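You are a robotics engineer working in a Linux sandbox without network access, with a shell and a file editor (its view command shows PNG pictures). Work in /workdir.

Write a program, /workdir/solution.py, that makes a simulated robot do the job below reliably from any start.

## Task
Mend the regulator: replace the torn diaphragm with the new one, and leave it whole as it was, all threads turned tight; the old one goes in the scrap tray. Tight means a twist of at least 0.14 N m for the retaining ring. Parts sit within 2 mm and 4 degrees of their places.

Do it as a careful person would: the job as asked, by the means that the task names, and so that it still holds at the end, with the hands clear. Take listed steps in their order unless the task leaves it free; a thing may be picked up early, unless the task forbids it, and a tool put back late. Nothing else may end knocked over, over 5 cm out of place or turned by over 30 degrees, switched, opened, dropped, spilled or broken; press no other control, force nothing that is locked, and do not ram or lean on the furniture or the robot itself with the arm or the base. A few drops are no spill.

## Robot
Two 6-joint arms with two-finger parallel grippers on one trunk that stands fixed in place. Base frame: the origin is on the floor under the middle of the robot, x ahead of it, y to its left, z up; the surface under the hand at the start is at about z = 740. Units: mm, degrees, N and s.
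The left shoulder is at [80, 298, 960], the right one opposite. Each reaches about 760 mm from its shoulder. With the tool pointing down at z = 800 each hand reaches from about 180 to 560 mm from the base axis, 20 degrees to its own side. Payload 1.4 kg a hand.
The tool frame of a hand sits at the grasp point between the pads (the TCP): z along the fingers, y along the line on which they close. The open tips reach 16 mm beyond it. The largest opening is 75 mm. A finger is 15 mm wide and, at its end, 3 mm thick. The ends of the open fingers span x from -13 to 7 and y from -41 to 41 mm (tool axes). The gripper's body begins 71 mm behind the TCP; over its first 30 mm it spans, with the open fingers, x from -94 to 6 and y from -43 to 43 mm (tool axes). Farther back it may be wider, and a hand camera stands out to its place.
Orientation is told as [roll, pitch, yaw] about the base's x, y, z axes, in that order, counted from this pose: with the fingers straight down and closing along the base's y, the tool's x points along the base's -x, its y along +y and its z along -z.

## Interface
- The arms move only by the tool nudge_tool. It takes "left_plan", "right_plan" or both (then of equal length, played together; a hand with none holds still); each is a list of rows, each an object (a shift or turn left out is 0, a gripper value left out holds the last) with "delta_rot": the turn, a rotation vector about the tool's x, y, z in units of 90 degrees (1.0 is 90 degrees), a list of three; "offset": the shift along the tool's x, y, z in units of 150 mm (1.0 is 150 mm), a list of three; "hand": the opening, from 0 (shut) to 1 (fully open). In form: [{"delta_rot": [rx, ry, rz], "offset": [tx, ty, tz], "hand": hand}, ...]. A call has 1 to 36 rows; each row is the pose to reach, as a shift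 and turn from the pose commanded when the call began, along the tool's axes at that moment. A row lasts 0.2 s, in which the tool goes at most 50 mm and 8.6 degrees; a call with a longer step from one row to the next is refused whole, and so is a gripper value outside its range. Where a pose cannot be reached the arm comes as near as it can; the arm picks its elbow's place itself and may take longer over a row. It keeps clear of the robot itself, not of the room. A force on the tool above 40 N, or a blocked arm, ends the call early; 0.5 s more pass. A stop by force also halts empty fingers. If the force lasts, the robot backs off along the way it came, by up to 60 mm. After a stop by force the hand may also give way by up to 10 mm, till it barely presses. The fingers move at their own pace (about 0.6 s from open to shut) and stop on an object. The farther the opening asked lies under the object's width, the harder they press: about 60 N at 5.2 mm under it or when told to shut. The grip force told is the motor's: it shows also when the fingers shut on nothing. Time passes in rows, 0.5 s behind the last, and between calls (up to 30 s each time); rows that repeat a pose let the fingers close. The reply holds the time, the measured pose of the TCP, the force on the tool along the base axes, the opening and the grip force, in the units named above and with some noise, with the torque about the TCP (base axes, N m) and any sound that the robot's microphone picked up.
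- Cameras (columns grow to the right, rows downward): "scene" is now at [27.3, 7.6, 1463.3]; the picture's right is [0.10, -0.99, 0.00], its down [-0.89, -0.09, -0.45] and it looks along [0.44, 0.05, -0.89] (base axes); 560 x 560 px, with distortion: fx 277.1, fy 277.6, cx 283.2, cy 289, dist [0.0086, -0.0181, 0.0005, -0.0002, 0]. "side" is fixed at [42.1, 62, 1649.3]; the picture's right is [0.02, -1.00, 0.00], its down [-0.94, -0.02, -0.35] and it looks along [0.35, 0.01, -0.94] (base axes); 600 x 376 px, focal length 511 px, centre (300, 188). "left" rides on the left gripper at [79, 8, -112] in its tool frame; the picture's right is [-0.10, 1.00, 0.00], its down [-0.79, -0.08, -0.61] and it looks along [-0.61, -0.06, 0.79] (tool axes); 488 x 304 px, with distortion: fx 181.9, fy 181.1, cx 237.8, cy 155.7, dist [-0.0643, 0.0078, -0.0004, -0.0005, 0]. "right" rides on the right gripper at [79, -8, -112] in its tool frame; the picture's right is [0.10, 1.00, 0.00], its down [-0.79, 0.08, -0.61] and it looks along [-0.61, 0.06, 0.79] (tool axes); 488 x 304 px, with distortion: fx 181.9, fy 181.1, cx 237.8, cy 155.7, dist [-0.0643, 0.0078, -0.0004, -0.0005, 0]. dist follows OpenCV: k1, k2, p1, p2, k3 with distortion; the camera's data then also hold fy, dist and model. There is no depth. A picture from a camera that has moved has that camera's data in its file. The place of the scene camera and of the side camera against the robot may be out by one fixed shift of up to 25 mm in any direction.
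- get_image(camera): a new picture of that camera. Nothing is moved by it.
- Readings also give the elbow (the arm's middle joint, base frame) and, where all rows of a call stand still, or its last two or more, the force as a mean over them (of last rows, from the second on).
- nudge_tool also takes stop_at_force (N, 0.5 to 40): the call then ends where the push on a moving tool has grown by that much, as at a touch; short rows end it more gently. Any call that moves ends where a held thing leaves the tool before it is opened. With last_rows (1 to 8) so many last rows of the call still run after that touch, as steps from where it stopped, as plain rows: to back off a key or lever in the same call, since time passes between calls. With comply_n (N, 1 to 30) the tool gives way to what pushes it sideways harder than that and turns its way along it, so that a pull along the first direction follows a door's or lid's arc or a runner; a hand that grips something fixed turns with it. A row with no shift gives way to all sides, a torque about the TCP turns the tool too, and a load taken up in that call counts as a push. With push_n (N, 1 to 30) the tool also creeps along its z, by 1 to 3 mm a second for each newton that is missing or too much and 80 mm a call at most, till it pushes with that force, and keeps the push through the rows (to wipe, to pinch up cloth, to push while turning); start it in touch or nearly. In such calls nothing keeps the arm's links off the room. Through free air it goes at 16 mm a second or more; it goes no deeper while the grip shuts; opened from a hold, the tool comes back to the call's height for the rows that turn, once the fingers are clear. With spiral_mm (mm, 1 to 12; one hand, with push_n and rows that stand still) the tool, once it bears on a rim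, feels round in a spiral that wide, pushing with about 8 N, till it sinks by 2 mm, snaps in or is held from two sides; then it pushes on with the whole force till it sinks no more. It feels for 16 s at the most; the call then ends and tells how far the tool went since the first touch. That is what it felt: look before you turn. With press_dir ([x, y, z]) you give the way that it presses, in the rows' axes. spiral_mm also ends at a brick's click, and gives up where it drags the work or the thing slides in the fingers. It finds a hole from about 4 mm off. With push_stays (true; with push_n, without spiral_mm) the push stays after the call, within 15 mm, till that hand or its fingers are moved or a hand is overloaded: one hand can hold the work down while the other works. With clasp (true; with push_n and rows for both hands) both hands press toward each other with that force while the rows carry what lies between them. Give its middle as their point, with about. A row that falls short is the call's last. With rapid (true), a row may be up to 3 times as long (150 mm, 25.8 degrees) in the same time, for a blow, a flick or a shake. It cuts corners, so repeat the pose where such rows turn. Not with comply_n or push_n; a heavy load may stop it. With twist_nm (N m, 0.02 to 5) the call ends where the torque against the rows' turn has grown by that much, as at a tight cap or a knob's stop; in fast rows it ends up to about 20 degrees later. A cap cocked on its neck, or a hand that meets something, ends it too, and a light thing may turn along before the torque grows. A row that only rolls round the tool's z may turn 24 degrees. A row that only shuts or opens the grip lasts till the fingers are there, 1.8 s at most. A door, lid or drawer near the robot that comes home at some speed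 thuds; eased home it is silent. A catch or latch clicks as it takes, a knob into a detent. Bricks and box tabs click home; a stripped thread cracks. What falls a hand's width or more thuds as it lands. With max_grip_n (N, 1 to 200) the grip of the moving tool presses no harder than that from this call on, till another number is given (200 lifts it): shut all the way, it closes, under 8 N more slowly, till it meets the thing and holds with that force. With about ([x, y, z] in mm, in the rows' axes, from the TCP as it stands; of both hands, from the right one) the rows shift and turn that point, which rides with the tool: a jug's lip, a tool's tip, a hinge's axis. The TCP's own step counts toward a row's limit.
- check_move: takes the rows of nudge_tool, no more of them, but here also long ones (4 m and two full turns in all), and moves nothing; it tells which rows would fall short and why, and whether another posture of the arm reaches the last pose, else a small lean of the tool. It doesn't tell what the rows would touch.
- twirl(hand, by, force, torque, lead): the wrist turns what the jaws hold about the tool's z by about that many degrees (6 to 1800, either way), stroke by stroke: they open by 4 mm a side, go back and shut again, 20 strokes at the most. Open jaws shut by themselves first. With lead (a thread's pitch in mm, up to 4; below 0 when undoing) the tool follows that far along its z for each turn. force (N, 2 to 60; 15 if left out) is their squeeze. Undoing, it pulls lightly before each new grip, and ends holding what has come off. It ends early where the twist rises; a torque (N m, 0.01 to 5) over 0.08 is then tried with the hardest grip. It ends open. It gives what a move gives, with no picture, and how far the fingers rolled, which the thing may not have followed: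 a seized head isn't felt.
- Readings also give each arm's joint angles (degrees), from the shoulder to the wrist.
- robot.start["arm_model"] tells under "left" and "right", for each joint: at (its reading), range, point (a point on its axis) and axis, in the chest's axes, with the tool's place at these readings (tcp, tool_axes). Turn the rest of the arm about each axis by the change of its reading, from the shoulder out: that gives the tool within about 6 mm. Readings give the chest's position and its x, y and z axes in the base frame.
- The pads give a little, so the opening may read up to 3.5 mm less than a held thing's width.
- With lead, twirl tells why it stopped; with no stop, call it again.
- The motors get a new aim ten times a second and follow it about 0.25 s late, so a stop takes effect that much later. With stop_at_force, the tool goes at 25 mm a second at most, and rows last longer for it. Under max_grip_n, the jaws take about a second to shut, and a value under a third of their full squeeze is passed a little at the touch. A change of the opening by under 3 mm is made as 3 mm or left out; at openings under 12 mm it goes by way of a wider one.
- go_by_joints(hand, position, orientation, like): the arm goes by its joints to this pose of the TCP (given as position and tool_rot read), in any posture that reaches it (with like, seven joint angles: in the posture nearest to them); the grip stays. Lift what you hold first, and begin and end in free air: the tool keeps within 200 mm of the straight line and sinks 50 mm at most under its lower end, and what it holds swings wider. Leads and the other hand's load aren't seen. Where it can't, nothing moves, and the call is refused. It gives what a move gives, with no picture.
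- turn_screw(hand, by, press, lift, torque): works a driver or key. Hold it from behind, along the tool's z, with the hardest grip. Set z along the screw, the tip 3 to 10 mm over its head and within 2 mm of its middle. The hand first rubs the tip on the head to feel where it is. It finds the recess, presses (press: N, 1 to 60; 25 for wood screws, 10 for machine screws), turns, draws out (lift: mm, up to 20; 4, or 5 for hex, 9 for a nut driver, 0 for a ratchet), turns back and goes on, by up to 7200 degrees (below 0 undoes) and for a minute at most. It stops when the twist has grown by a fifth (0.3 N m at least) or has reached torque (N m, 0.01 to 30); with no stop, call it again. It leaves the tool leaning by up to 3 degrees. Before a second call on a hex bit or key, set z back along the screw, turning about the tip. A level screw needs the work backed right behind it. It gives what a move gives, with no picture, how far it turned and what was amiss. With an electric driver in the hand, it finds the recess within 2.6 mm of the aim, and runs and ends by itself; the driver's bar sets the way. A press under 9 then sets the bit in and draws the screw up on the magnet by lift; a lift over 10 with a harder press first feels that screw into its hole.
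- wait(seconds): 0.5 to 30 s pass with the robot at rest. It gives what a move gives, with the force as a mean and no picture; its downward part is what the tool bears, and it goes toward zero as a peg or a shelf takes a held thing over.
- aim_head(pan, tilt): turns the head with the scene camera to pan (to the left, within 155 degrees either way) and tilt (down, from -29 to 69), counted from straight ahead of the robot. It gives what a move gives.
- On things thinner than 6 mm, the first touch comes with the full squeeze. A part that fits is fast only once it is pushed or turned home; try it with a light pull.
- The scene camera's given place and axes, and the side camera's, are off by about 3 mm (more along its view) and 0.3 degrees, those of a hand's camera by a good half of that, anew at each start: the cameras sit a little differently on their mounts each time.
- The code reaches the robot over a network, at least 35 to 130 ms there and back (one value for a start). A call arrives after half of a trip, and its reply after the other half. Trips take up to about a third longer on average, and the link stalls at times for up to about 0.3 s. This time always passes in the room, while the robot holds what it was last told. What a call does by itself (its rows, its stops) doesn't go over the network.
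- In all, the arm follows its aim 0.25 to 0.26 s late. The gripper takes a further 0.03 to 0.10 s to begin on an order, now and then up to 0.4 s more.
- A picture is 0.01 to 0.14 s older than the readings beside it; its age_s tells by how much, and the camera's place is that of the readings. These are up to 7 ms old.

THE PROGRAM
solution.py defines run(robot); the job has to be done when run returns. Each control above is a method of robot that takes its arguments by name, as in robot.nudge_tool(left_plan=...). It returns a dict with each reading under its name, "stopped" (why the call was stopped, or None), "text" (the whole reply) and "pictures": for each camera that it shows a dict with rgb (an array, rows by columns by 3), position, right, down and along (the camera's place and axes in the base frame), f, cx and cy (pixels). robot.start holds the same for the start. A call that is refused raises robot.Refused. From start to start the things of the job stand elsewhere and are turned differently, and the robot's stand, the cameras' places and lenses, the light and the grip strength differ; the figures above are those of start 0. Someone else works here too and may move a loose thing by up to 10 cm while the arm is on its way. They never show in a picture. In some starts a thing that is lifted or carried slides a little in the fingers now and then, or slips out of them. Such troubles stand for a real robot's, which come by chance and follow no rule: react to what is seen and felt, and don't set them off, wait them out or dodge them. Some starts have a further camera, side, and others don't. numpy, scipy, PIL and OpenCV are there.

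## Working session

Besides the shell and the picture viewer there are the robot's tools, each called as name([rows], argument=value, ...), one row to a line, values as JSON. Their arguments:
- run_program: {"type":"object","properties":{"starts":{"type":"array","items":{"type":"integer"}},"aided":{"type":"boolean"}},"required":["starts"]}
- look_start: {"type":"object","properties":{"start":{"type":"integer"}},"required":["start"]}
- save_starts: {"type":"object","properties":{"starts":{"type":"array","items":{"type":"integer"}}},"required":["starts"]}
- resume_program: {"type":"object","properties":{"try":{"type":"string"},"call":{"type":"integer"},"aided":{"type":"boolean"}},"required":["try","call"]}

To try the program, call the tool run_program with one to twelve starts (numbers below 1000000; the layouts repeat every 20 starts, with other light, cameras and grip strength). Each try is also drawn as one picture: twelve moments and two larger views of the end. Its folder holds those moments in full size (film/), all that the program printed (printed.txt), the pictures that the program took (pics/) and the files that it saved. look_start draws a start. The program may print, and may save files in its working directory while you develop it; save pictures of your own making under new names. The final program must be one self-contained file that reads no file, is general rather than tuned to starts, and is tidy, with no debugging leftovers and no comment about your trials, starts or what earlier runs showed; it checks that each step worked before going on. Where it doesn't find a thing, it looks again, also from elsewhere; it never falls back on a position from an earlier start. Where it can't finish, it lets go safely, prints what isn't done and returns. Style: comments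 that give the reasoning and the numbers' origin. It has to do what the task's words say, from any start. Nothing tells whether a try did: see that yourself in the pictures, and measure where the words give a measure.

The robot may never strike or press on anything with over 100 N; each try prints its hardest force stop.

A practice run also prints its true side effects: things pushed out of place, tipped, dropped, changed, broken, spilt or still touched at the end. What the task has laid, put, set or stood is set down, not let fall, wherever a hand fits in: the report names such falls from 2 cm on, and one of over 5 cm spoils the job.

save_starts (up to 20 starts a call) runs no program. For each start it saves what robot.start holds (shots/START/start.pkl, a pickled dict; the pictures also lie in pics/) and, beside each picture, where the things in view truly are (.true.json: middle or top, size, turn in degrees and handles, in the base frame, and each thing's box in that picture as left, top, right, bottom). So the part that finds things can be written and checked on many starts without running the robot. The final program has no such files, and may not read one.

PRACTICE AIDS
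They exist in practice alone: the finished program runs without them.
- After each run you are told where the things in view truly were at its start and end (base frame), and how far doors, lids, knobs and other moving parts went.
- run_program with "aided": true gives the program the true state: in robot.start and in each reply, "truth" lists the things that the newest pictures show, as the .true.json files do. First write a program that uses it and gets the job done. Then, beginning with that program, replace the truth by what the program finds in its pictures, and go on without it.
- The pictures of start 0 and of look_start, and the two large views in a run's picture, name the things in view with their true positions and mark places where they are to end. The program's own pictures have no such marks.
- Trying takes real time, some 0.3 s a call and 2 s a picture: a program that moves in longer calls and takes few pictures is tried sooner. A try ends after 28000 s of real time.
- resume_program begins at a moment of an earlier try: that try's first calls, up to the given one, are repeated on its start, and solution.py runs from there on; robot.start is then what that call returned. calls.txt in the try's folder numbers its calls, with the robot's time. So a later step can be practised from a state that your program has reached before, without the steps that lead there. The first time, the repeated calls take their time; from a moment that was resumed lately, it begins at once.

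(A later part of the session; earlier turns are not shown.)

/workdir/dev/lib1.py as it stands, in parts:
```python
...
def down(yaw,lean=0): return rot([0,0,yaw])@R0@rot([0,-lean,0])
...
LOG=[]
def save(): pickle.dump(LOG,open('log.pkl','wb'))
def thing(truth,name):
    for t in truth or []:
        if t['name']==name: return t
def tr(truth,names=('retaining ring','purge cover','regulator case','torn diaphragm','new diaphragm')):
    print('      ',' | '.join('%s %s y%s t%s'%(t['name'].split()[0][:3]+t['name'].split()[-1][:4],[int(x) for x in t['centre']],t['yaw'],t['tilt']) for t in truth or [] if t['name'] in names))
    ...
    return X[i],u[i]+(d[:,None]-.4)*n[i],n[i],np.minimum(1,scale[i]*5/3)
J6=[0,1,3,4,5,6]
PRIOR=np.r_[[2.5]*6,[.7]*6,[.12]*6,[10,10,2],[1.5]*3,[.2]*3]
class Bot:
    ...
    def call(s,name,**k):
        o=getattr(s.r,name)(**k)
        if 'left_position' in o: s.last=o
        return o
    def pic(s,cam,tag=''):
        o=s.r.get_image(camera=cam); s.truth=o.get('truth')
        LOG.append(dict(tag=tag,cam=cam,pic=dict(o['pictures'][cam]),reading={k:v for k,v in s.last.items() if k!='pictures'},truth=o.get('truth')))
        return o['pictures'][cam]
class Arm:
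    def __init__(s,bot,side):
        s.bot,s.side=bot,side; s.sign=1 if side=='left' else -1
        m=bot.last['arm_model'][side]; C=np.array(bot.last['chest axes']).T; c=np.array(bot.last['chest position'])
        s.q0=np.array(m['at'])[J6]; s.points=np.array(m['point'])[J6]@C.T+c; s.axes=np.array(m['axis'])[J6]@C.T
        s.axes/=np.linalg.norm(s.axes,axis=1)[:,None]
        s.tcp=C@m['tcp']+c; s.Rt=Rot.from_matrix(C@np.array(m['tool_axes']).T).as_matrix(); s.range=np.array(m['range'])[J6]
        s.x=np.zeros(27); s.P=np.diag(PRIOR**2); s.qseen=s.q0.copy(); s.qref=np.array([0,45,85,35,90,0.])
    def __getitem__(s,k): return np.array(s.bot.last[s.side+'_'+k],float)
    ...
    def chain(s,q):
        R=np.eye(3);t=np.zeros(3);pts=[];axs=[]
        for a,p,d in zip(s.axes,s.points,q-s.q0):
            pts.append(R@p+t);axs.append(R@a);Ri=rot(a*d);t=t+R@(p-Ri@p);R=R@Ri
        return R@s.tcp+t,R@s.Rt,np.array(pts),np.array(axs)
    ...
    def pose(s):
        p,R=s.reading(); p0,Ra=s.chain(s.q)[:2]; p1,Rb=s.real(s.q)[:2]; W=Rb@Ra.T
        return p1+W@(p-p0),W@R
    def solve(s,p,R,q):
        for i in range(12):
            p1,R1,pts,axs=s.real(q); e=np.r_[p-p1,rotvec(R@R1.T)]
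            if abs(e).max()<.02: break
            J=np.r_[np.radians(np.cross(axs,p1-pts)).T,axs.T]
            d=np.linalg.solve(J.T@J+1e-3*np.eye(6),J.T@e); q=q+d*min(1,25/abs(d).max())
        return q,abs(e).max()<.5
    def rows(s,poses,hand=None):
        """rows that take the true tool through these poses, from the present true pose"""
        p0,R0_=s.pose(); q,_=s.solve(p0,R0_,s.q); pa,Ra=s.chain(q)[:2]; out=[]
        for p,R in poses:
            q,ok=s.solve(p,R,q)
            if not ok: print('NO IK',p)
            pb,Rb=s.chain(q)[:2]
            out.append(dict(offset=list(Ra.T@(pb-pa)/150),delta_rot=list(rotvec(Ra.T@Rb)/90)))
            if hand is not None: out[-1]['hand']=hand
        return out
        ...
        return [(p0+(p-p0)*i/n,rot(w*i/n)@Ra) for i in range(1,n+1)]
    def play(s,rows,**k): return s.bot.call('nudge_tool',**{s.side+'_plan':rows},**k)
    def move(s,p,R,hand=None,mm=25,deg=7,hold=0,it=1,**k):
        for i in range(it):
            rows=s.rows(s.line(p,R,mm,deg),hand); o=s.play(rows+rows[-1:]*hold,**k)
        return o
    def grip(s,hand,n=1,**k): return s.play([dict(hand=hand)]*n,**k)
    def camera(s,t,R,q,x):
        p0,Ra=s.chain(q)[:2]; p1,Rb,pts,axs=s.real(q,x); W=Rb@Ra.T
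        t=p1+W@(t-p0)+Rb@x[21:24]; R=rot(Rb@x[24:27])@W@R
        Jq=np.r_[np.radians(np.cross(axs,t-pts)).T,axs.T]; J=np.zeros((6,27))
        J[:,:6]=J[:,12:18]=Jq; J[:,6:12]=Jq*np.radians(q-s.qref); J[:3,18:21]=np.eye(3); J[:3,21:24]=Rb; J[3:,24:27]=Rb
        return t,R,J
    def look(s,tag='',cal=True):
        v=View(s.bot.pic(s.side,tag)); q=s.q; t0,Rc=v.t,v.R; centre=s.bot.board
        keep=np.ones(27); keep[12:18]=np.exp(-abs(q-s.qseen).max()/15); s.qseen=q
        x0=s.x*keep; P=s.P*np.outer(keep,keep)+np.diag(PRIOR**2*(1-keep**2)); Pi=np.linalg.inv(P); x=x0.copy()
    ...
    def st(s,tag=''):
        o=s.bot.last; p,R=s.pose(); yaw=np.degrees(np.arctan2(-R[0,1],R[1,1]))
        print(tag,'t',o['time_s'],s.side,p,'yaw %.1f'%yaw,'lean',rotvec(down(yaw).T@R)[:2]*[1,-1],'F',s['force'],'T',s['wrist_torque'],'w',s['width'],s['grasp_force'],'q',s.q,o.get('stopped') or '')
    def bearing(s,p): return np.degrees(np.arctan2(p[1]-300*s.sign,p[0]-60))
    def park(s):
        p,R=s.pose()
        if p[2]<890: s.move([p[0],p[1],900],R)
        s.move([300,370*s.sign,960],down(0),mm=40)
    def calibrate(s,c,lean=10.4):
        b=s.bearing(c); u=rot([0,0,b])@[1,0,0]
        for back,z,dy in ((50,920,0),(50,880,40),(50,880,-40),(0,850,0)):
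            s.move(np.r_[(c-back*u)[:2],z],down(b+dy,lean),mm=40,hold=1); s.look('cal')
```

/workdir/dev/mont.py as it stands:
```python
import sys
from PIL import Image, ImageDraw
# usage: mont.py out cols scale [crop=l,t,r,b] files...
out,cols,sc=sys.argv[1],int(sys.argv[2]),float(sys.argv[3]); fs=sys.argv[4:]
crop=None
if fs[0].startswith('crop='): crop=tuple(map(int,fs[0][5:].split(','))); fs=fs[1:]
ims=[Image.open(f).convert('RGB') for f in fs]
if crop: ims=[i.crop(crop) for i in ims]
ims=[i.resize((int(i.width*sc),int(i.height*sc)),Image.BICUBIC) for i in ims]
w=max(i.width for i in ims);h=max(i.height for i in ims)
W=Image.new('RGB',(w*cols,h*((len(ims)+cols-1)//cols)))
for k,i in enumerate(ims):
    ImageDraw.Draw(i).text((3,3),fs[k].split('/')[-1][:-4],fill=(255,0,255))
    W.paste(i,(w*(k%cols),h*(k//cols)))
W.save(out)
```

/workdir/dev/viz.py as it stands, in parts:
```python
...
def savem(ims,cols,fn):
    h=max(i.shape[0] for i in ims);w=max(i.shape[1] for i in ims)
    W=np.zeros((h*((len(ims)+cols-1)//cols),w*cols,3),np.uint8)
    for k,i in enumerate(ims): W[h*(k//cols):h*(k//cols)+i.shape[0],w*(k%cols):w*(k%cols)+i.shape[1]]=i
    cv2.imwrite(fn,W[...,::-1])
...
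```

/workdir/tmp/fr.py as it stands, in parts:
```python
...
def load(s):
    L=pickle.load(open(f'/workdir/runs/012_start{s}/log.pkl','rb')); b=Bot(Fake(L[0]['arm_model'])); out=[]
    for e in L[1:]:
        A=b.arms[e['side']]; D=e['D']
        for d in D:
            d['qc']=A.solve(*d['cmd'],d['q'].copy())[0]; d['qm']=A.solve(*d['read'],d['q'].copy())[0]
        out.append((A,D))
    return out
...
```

```bash
cd /workdir; python - <<'EOF'
s=open('dev/lib1.py').read()
s=s.replace("""        p0,R0_=s.pose(); q,_=s.solve(p0,R0_,s.q); pa,Ra=s.chain(q)[:2]; out=[]
        for p,R in poses:
            q,ok=s.solve(p,R,q)
            if not ok: print('NO IK',p)
            pb,Rb=s.chain(q)[:2]
""","""        p0,R0_=s.pose(); q,_=s.solve(p0,R0_,s.q); pa,Ra=s.chain(q+s.lag)[:2]; out=[]; lag=s.lag; q0=q
        for p,R in poses:
            qn,ok=s.solve(p,R,q); lag=np.clip(lag+4*(qn-q),-PLAY,PLAY); q=qn
            if not ok: print('NO IK',p)
            pb,Rb=s.chain(q+lag)[:2]; s.plan=(q,lag,abs(q-q0))
""")
s=s.replace("""    def play(s,rows,**k): return s.bot.call('nudge_tool',**{s.side+'_plan':rows},**k)
""","""    def play(s,rows,**k):
        o=s.bot.call('nudge_tool',**{s.side+'_plan':rows},**k)
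        if s.plan:
            q,lag,far=s.plan; s.plan=None
            s.lag=np.where(far>4,lag,np.clip(lag+.5*(q-s.solve(*s.pose(),s.q)[0]),-PLAY,PLAY))
        if o['stopped']: s.lag=np.zeros(6)
        return o
    def at(s): p,R=s.pose(); return p+R@G
    def to(s,g,R,tol=None,tries=4,**k):
        for i in range(tries if tol else 1):
            o=s.move(np.asarray(g,float)-R@G,R,**k); e=s.at()-g
            if tol and np.hypot(*e[:2])<tol and abs(e[2])<1.4*tol: break
        if tol: print('  to: tries',i+1,'err',e)
        return o
""")
s=s.replace("s.x=np.zeros(27);","s.lag=np.zeros(6); s.plan=None; s.x=np.zeros(27);")
s=s.replace("J6=[0,1,3,4,5,6]","J6=[0,1,3,4,5,6]\nPLAY=np.array([.13,.39,.23,.23,.1,.19]); G=np.array([-1.5,0,11.])")
s=s.replace("s.side,p,'yaw","s.side,p+R@G,'yaw").replace("def calibrate(s,c,lean=10.4)","def calibrate(s,c,lean=13)")
open('dev/lib2.py','w').write(s)
EOF
cat > dev/e12.py <<'EOF'
def run(robot):
    b=Bot(robot); LOG.append(dict(arm_model=robot.start['arm_model'],cam=None)); L,Rr=b.left,b.right
    L.park(); b.pic('scene')
    def P(n): return np.array(thing(b.truth,n)['centre'])
    c=P('torn diaphragm'); b.board=P('regulator job board'); tray=P('scrap tray'); nd=P('new diaphragm'); cov=P('purge cover'); ring=P('retaining ring')
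    def see(tag): T.st(tag); T.look(tag); tr(b.truth)
    def at(p,z,**k): T.to([p[0],p[1],z],R,**k)
    T=Rr; T.calibrate(c); R=down(T.bearing(c),13)
    at(c,825,hand=.4,tol=1); see('over old'); at(c,800,tol=1); see('near old'); at(c,789.5,tol=.7,mm=5); see('at old'); T.grip(0,max_grip_n=15); see('grip'); at(c,805,mm=4); see('up'); at(c,825)
    R=down(T.bearing(tray),13); at(tray,825); see('over tray'); at(tray,775,tol=1); see('low'); at(tray,763,mm=4); see('down'); T.grip(.4); at(tray,825); see('in tray'); T.park()
    T=L; T.calibrate(c)
    for ln,z,dy in ((13,825,0),(13,800,0),(-10,805,0),(35,805,0),(13,800,60),(13,800,-60)):
        R=down(T.bearing(c)+dy,ln); at(c,z,tol=1.5); see('empty')
    at(c,825); R=down(T.bearing(nd),13)
    at(nd,825,hand=.4); at(nd,810,tol=1); see('over new'); at(nd,790,tol=1); see('near new'); at(nd,776,tol=.7,mm=5); see('at new'); T.grip(0); see('grip'); at(nd,815,mm=8); see('up')
    R=down(T.bearing(c),13); at(c,815,tol=1); see('over case'); at(c,802,tol=.6); see('near case')
    for z in (797,793,789,786,783): at(c,z); see('z%d'%z)
    T.grip(.4); see('open'); at(c,820); see('new in')
    save()
EOF
cat dev/lib2.py dev/e12.py > solution.py; tail -1 runs/011_start0/calls.txt
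```

```text
176 215.6 s get_image
```

resume_program(try="runs/011_start0", call=175, aided=true)

```text
start 0: the program ran to its end; ended at 307 s after 102 calls; force stops 0; side effects: none; picture: runs/013_start0/film.png
truly, at the start (base frame, mm): new diaphragm middle [325.0, 205.0, 771.0], turned 90.0 degrees; purge cover middle [380.0, 70.0, 792.0], turned -90.0 degrees; retaining ring middle [380.0, 70.0, 785.0], turned -90.0 degrees; scrap top [410.0, -125.0, 755.0], turned -90.0 degrees; scrap tray middle [410.0, -125.0, 765.0], turned -90.0 degrees; regulator case middle [363.0, 68.0, 769.0], turned -90.0 degrees; regulator job board middle [355.0, 70.0, 752.0], turned -90.0 degrees; regulator leaflet middle [645.0, 73.0, 873.0], turned -94.0 degrees
truly, at the end (base frame, mm): new diaphragm middle [381.0, 66.0, 785.0], turned 72.0 degrees; purge cover middle [335.0, -29.0, 761.0], turned -86.0 degrees; retaining ring middle [419.0, 176.0, 758.0], turned -116.0 degrees; torn diaphragm middle [407.0, -124.0, 761.0], turned -106.0 degrees; scrap top [410.0, -125.0, 755.0], turned -90.0 degrees; regulator case middle [364.0, 64.0, 769.0], turned -90.0 degrees; regulator job board middle [355.0, 70.0, 752.0], turned -90.0 degrees; scrap tray middle [410.0, -125.0, 765.0], turned -90.0 degrees; regulator leaflet middle [645.0, 73.0, 873.0], turned -94.0 degrees; blue hose middle [502.0, -355.0, 744.0]; red hose middle [502.0, -473.0, 744.0]; blue hose plug middle [608.0, -387.0, 747.0], turned -90.0 degrees; blue hose plug middle [608.0, -323.0, 747.0], turned -90.0 degrees; red hose plug middle [608.0, -441.0, 747.0], turned -90.0 degrees; red hose plug middle [608.0, -505.0, 747.0], turned -90.0 degrees; green hose plug middle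 [608.0, -559.0, 747.0], turned -90.0 degrees
5  0.05] sd [0.36 0.56 0.2  0.04 0.08 0.06]
       newdiap [380, 64, 793] y74.0 t1 | purcove [335, -29, 761] y-86.0 t0 | retring [419, 176, 758] y-116.0 t0 | tordiap [407, -124, 761] y-106.0 t0 | regcase [364, 64, 769] y-88.0 t0
z789 t 302.9 left [381.58  68.11 790.19] yaw -35.7 lean [ 0.12 13.3 ] F [-2.3  2.3  5.1] T [ 0.08  0.03 -0.03] w 10.1 23.8 q [34.7 35.8 99.8 33.8 87.9 -0.4] 
look left z789 n 84 med 0.11 change [-0.2  -0.33  0.15] [ 0.01 -0.01 -0.08] sd [0.38 0.56 0.25 0.04 0.08 0.08]
       newdiap [379, 64, 785] y73.0 t0 | purcove [335, -29, 761] y-86.0 t0 | retring [419, 176, 758] y-116.0 t0 | tordiap [407, -124, 761] y-106.0 t0 | regcase [364, 64, 769] y-89.0 t0
z786 t 303.8 left [381.08  67.24 790.26] yaw -36.1 lean [ 0.  13.3] F [-0.4  0.7  7.4] T [ 0.1   0.1  -0.01] w 10.1 23.6 q [34.9 35.8 99.8 33.8 88.  -0.6] 
look left z786 n 84 med 0.05 change [ 0.08 -0.05  0.18] [-0.01 -0.01 -0.  ] sd [0.34 0.54 0.2  0.04 0.07 0.07]
       newdiap [379, 64, 785] y73.0 t0 | purcove [335, -29, 761] y-86.0 t0 | retring [419, 176, 758] y-116.0 t0 | tordiap [407, -124, 761] y-106.0 t0 | regcase [364, 64, 769] y-89.0 t0
z783 t 304.6 left [381.77  67.95 790.12] yaw -35.8 lean [-0.08 13.32] F [-0.6  0.5  9.7] T [ 0.14  0.   -0.01] w 10.1 23.7 q [34.7 35.9 99.8 33.8 88.1 -0.5] 
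look left z783 n 82 med 0.15 change [ 0.01 -0.33  0.13] [-0.03 -0.01 -0.03] sd [0.34 0.53 0.21 0.04 0.07 0.07]
       newdiap [379, 64, 785] y73.0 t0 | purcove [335, -29, 761] y-86.0 t0 | retring [419, 176, 758] y-116.0 t0 | tordiap [407, -124, 761] y-106.0 t0 | regcase [364, 64, 769] y-89.0 t0
open t 305.7 left [381.25  65.22 790.03] yaw -35.5 lean [ 0.44 13.46] F [-1.7  1.   6.5] T [ 0.08 -0.01  0.01] w 30.0 0.1 q [34.8 36.  99.7 33.7 87.7  0. ] 
look left open n 95 med 0.17 change [-0.43 -0.38 -0.06] [-0.03  0.07 -0.05] sd [0.35 0.52 0.22 0.04 0.07 0.07]
       newdiap [381, 66, 785] y73.0 t0 | purcove [335, -29, 761] y-86.0 t0 | retring [419, 176, 758] y-116.0 t0 | tordiap [407, -124, 761] y-106.0 t0 | regcase [364, 64, 769] y-89.0 t0
new in t 306.8 left [376.26  72.61 800.22] yaw -36.0 lean [-0.49 11.34] F [-0.2  0.5 -0.4] T [-0.03 -0.02  0.02] w 30.0 0.1 q [34.7 35.  98.5 37.9 88.5 -0.7] 
look left new in n 134 med 0.06 change [-0.49  0.51 -0.74] [ 0.11  0.11 -0.01] sd [0.33 0.54 0.21 0.04 0.07 0.05]
       newdiap [381, 66, 785] y72.0 t0 | purcove [335, -29, 761] y-86.0 t0 | retring [419, 176, 758] y-116.0 t0 | tordiap [407, -124, 761] y-106.0 t0 | regcase [364, 64, 769] y-90.0 t0
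```

```bash
cd /workdir; cut -c1-175 runs/013_start0/printed.txt | grep -v '^$' | grep -v '^look' | sed 's/| purcove[^|]*//; s/| retring[^|]*//' | grep -v empty; F=$(ls runs/013_start0/pics/*_left.png); python dev/mont.py tmp/a.png 5 2.6 crop=165,20,315,170 $(echo $F | tr ' ' '\n' | tail -20);  python dev/mont.py tmp/b.png 5 2.6 crop=165,20,315,170 $(ls runs/013_start0/pics/*_right.png | tail -9)
```

```text
  to: tries 4 err [-0.86  0.9   2.4 ]
over old t 234.2 right [380.14  68.9  827.4 ] yaw 49.2 lean [-0.03 13.06] F [-1.6 -2.1 -0.1] T [-0.01 -0.07  0.02] w 30.0 0.1 q [48.3 50.  64.8 51.2 86.   1.7] 
       newdiap [325, 205, 771] y90.0 t0 | tordiap [381, 68, 785] y-86.0 t0 | regcase [364, 64, 769] y-
  to: tries 3 err [-0.5  -0.08  1.23]
near old t 236.9 right [380.5   67.92 801.23] yaw 49.0 lean [-0.   13.06] F [ 0.2 -0.5 -0.2] T [0. 0. 0.] w 30.0 0.0 q [48.2 51.6 68.1 46.5 86.   1.8] 
       newdiap [325, 205, 771] y90.0 t0 | tordiap [381, 68, 785] y-86.0 t0 | regcase [364, 64, 769] y-
  to: tries 4 err [0.7  0.85 1.45]
at old t 240.5 right [381.7   68.85 790.95] yaw 48.9 lean [-0.09 13.19] F [0.1 0.7 1.5] T [-0.03  0.01 -0.01] w 30.0 0.1 q [48.  52.4 68.8 44.6 86.   1.9] 
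       newdiap [325, 205, 771] y90.0 t0 | tordiap [381, 68, 785] y-86.0 t0 | regcase [364, 64, 769] y-
grip t 242.6 right [382.23  68.62 790.9 ] yaw 48.8 lean [ 0.31 13.41] F [ 1.5 -1.   4.2] T [0.01 0.01 0.01] w 11.2 10.0 q [48.  52.3 69.1 44.3 86.3  1.9] 
       newdiap [325, 205, 771] y90.0 t0 | tordiap [380, 68, 786] y-85.0 t0 | regcase [364, 64, 769] y-
up t 244.1 right [381.75  67.2  799.94] yaw 48.8 lean [ 0.15 12.78] F [ 0.8  1.  -0.3] T [ 0.02 -0.04 -0.03] w 10.1 23.8 q [48.  51.9 67.8 46.6 86.2  1.9] 
       newdiap [325, 205, 771] y90.0 t0 | tordiap [378, 68, 793] y-85.0 t1 | regcase [364, 64, 769] y-
over tray t 247.3 right [ 410.54 -124.91  824.73] yaw 26.4 lean [-0.57 13.26] F [ 2.5  1.  -0.1] T [-0.05  0.03 -0.05] w 10.1 24.1 q [ 25.3  29.  101.5  35.5  85.4   1.7] 
       newdiap [325, 205, 771] y90.0 t0 | tordiap [406, -119, 819] y-107.0 t1 | regcase [364, 64, 769]
  to: tries 2 err [0.2  0.26 0.1 ]
low t 249.4 right [ 410.2  -124.74  775.1 ] yaw 26.6 lean [-0.09 12.69] F [ 1.4  1.5 -1.1] T [ 0.03  0.04 -0.02] w 10.1 24.2 q [ 25.1  34.7 105.3  26.8  86.    1.3] 
       newdiap [325, 205, 771] y90.0 t0 | tordiap [405, -123, 770] y-107.0 t1 | regcase [364, 64, 769]
down t 250.9 right [ 409.53 -123.49  767.11] yaw 26.7 lean [-0.08 13.14] F [-0.1 -0.5  2.9] T [ 0.   -0.01  0.02] w 10.1 23.8 q [ 25.4  35.7 106.   24.9  86.1   1.3] 
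       newdiap [325, 205, 771] y90.0 t0 | tordiap [406, -123, 762] y-107.0 t0 | regcase [364, 64, 769]
in tray t 253.2 right [ 410.58 -125.77  821.95] yaw 26.3 lean [ 0.3  13.11] F [ 0.3  0.6 -1.1] T [0.01 0.   0.03] w 30.2 0.1 q [ 25.3  29.3 101.8  35.3  86.5   1.4] 
       newdiap [325, 205, 771] y90.0 t0 | tordiap [407, -124, 761] y-106.0 t0 | regcase [364, 64, 769]
  to: tries 2 err [-0.57 -0.21 -1.3 ]
       newdiap [325, 205, 771] y90.0 t0 | tordiap [407, -124, 761] y-106.0 t0 | regcase [364, 64, 769]
  to: tries 1 err [-0.96  0.49  0.01]
       newdiap [325, 205, 771] y90.0 t0 | tordiap [407, -124, 761] y-106.0 t0 | regcase [364, 64, 769]
  to: tries 1 err [-0.25  0.47  0.7 ]
       newdiap [325, 205, 771] y90.0 t0 | tordiap [407, -124, 761] y-106.0 t0 | regcase [364, 64, 769]
  to: tries 1 err [ 1.07 -0.2   0.44]
       newdiap [325, 205, 771] y90.0 t0 | tordiap [407, -124, 761] y-106.0 t0 | regcase [364, 64, 769]
  to: tries 1 err [-0.74  0.73 -0.66]
       newdiap [325, 205, 771] y90.0 t0 | tordiap [407, -124, 761] y-106.0 t0 | regcase [364, 64, 769]
  to: tries 1 err [ 1.28 -0.39 -0.42]
       newdiap [325, 205, 771] y90.0 t0 | tordiap [407, -124, 761] y-106.0 t0 | regcase [364, 64, 769]
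  to: tries 4 err [-2.29  0.97 -0.05]
over new t 286.7 left [322.71 205.97 809.95] yaw -19.7 lean [-0.16 12.72] F [ 0.2  0.8 -0.1] T [0.02 0.01 0.05] w 30.2 0.1 q [ 18.8  12.7 129.3  28.1  88.2  -0.3] 
       newdiap [325, 205, 771] y90.0 t0 | tordiap [407, -124, 761] y-106.0 t0 | regcase [364, 64, 769]
  to: tries 1 err [-0.13 -0.09 -0.97]
near new t 287.6 left [324.87 204.91 789.03] yaw -19.8 lean [ 0.02 13.04] F [-0.3 -0.7  1.6] T [0.01 0.02 0.01] w 30.2 0.1 q [ 18.6  16.1 131.   22.7  88.2  -0.6] 
       newdiap [325, 205, 771] y90.0 t0 | tordiap [407, -124, 761] y-106.0 t0 | regcase [364, 64, 769]
  to: tries 1 err [-0.32  0.21 -0.28]
at new t 288.9 left [324.68 205.21 775.72] yaw -19.9 lean [ 0.02 12.73] F [ 0.1 -0.1  0.6] T [ 0.    0.06 -0.01] w 30.2 0.1 q [ 18.7  18.5 131.8  19.9  88.2  -0.6] 
       newdiap [325, 205, 772] y90.0 t0 | tordiap [407, -124, 761] y-106.0 t0 | regcase [364, 64, 769]
grip t 291.0 left [325.81 205.46 775.66] yaw -19.5 lean [-0.09 13.06] F [-0.1  0.5  0. ] T [ 0.05 -0.01  0.02] w 10.9 8.8 q [ 18.5  18.5 131.9  19.5  88.3  -0.3] 
       newdiap [324, 203, 771] y90.0 t0 | tordiap [407, -124, 761] y-106.0 t0 | regcase [364, 64, 769]
up t 292.6 left [324.34 204.71 815.66] yaw -20.0 lean [-0.02 12.89] F [-0.4  0.  -1.7] T [ 0.   -0.05  0.05] w 10.1 23.1 q [ 18.7  12.1 128.6  29.5  88.2  -0.6] 
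       newdiap [323, 203, 810] y90.0 t0 | tordiap [407, -124, 761] y-106.0 t0 | regcase [364, 64, 769]
  to: tries 4 err [-1.65  0.35 -0.95]
over case t 297.0 left [379.35  68.35 814.05] yaw -36.1 lean [ 0.01 12.67] F [-2.5  1.8 -1.6] T [-0.01 -0.03  0.  ] w 10.1 23.6 q [34.9 33.4 97.6 39.1 88.1 -0.7] 
       newdiap [377, 67, 808] y74.0 t0 | tordiap [407, -124, 761] y-106.0 t0 | regcase [364, 64, 769] 
  to: tries 4 err [ 0.46 -0.02  0.39]
near case t 300.2 left [381.46  67.98 802.39] yaw -35.8 lean [ 0.06 12.94] F [-2.3  1.9 -0.5] T [0.01 0.   0.  ] w 10.1 24.0 q [34.7 34.8 98.3 36.7 87.9 -0.5] 
       newdiap [379, 64, 797] y74.0 t0 | tordiap [407, -124, 761] y-106.0 t0 | regcase [364, 64, 769] 
z797 t 301.1 left [382.22  67.36 798.25] yaw -35.7 lean [ 0.09 13.34] F [ 1.2 -0.5  1.8] T [-0.01 -0.01  0.02] w 10.1 23.5 q [34.7 35.1 98.9 35.4 87.9 -0.5] 
       newdiap [380, 64, 793] y74.0 t0 | tordiap [407, -124, 761] y-106.0 t0 | regcase [364, 64, 769] 
z793 t 302.0 left [381.23  66.24 797.23] yaw -36.0 lean [-0.09 13.24] F [-1.4  2.4  3.2] T [-0.09  0.01  0.02] w 10.1 24.1 q [35.  35.2 98.9 35.4 88.1 -0.5] 
       newdiap [380, 64, 793] y74.0 t1 | tordiap [407, -124, 761] y-106.0 t0 | regcase [364, 64, 769] 
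z789 t 302.9 left [381.58  68.11 790.19] yaw -35.7 lean [ 0.12 13.3 ] F [-2.3  2.3  5.1] T [ 0.08  0.03 -0.03] w 10.1 23.8 q [34.7 35.8 99.8 33.8 87.9 -0.4] 
       newdiap [379, 64, 785] y73.0 t0 | tordiap [407, -124, 761] y-106.0 t0 | regcase [364, 64, 769] 
z786 t 303.8 left [381.08  67.24 790.26] yaw -36.1 lean [ 0.  13.3] F [-0.4  0.7  7.4] T [ 0.1   0.1  -0.01] w 10.1 23.6 q [34.9 35.8 99.8 33.8 88.  -0.6] 
       newdiap [379, 64, 785] y73.0 t0 | tordiap [407, -124, 761] y-106.0 t0 | regcase [364, 64, 769] 
z783 t 304.6 left [381.77  67.95 790.12] yaw -35.8 lean [-0.08 13.32] F [-0.6  0.5  9.7] T [ 0.14  0.   -0.01] w 10.1 23.7 q [34.7 35.9 99.8 33.8 88.1 -0.5] 
       newdiap [379, 64, 785] y73.0 t0 | tordiap [407, -124, 761] y-106.0 t0 | regcase [364, 64, 769] 
open t 305.7 left [381.25  65.22 790.03] yaw -35.5 lean [ 0.44 13.46] F [-1.7  1.   6.5] T [ 0.08 -0.01  0.01] w 30.0 0.1 q [34.8 36.  99.7 33.7 87.7  0. ] 
       newdiap [381, 66, 785] y73.0 t0 | tordiap [407, -124, 761] y-106.0 t0 | regcase [364, 64, 769] 
new in t 306.8 left [376.26  72.61 800.22] yaw -36.0 lean [-0.49 11.34] F [-0.2  0.5 -0.4] T [-0.03 -0.02  0.02] w 30.0 0.1 q [34.7 35.  98.5 37.9 88.5 -0.7] 
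       newdiap [381, 66, 785] y72.0 t0 | tordiap [407, -124, 761] y-106.0 t0 | regcase [364, 64, 769] 
```

View /workdir/tmp/a.png

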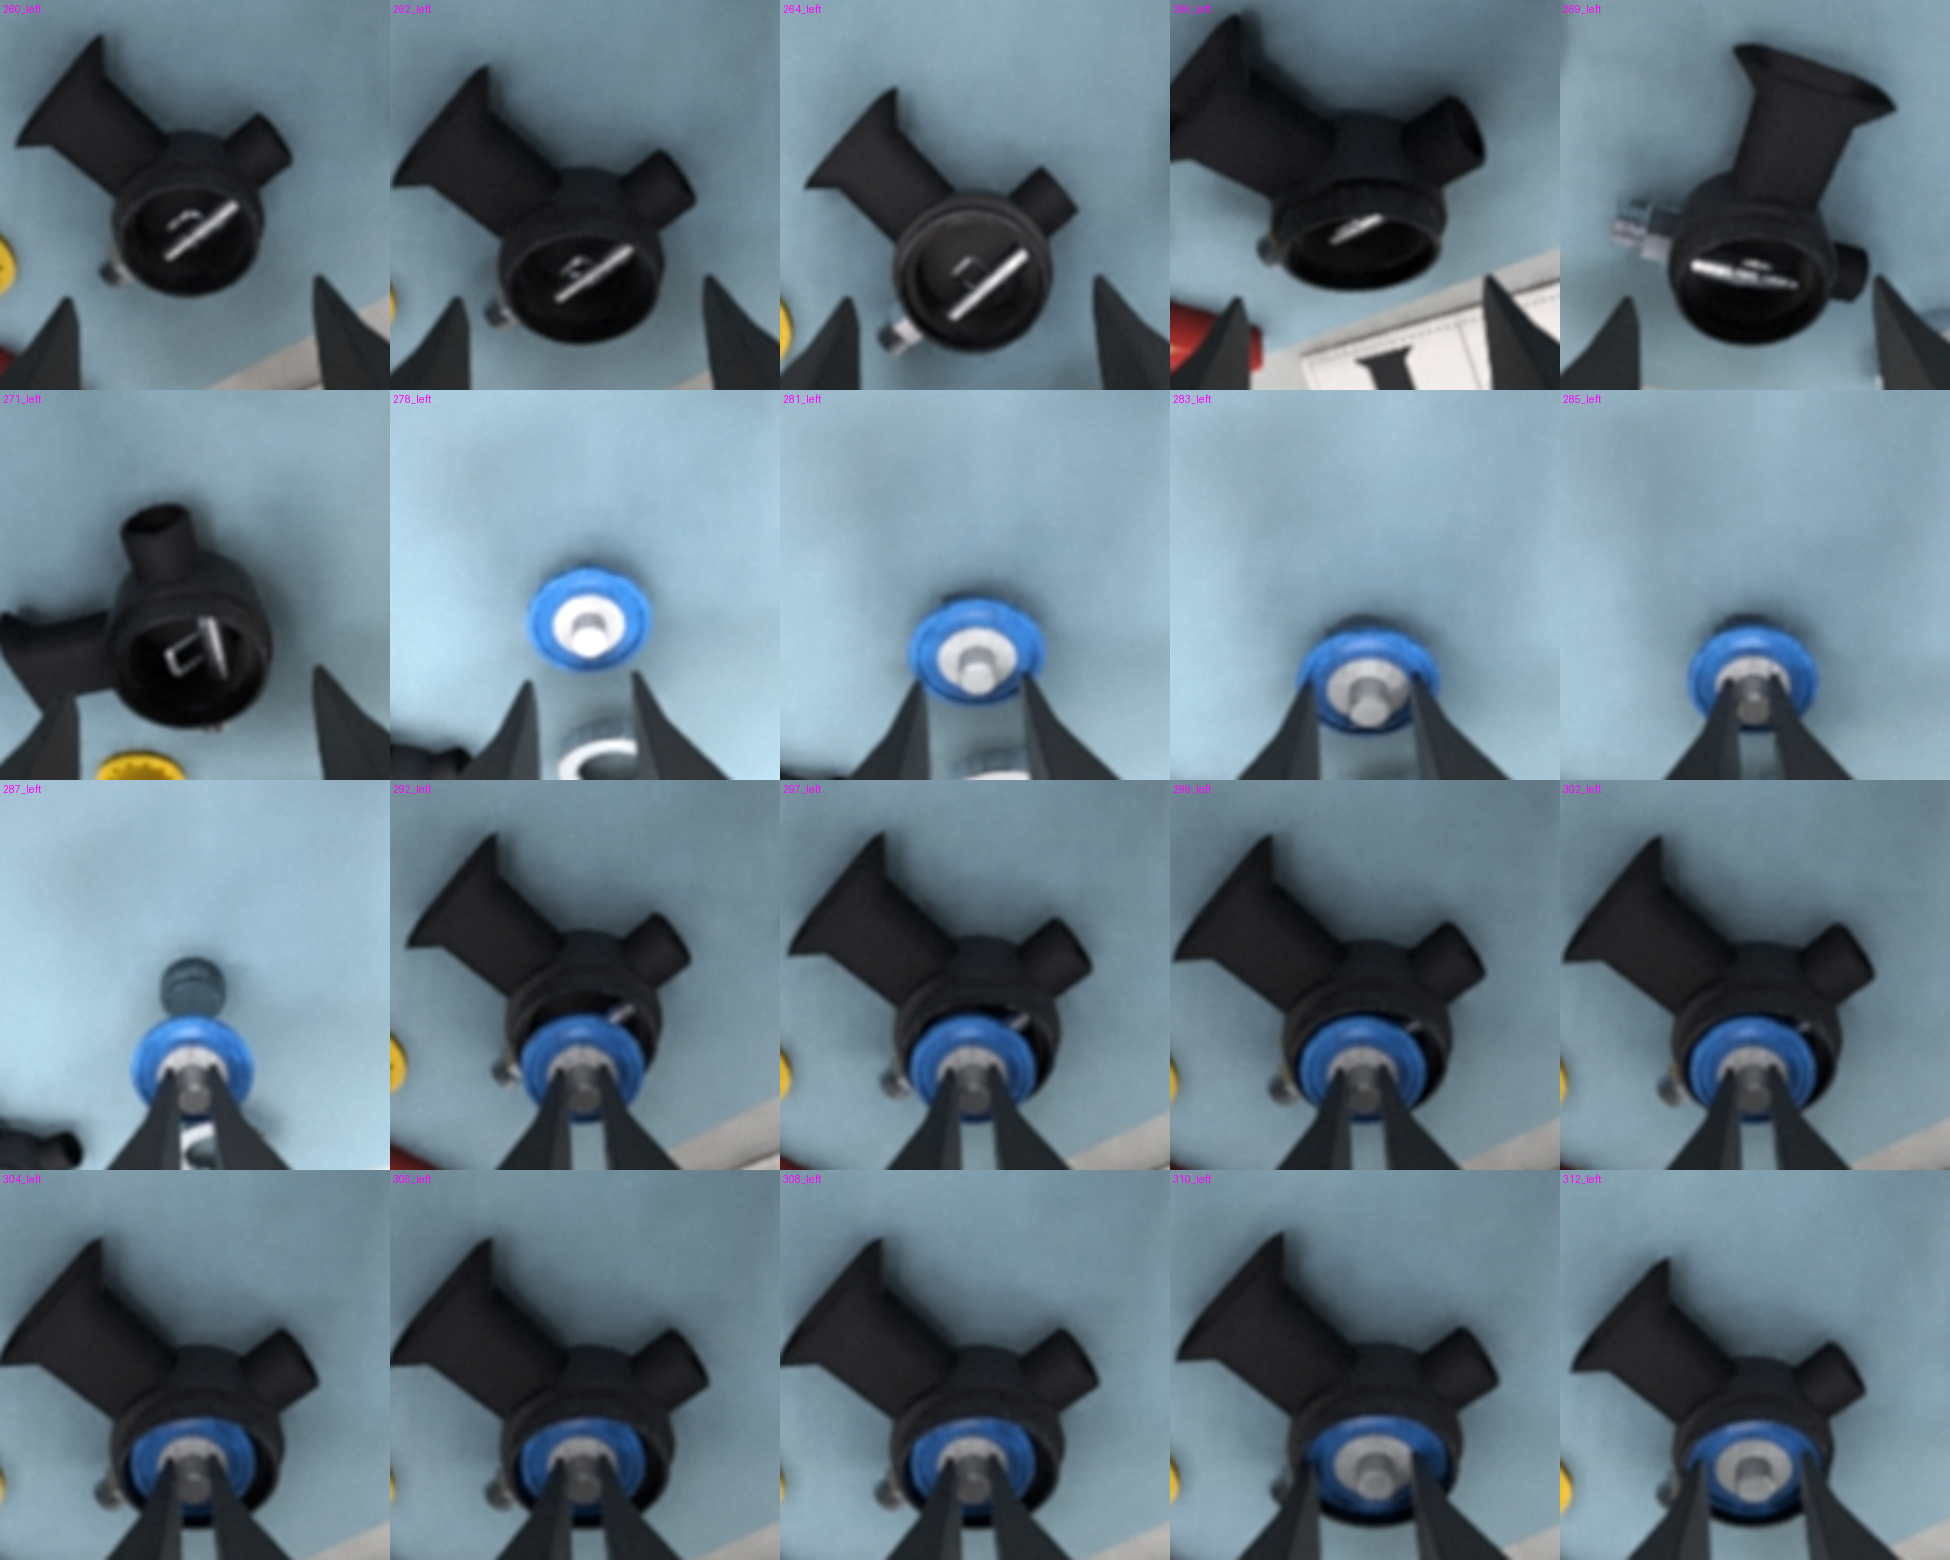

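```bash
cd /workdir; cat > tmp/s.py <<'EOF'
import sys; sys.path.insert(0,'dev')
from viz import *
ims=[]
for s in (0,3,7,11,12,18):
    L=pickle.load(open(f'runs/007_start{s}/log.pkl','rb'))
    for i in (19,38):
        e=L[i]; im=np.asarray(e['pic']['rgb'])[110:200,160:320]
        im=(255*(im/255.)**.6).astype(np.uint8)
        ims.append(cv2.resize(im,None,fx=4,fy=4,interpolation=cv2.INTER_CUBIC))
savem(ims,3,'tmp/a.png')
EOF
python tmp/s.py
```

```text
(no output)
```

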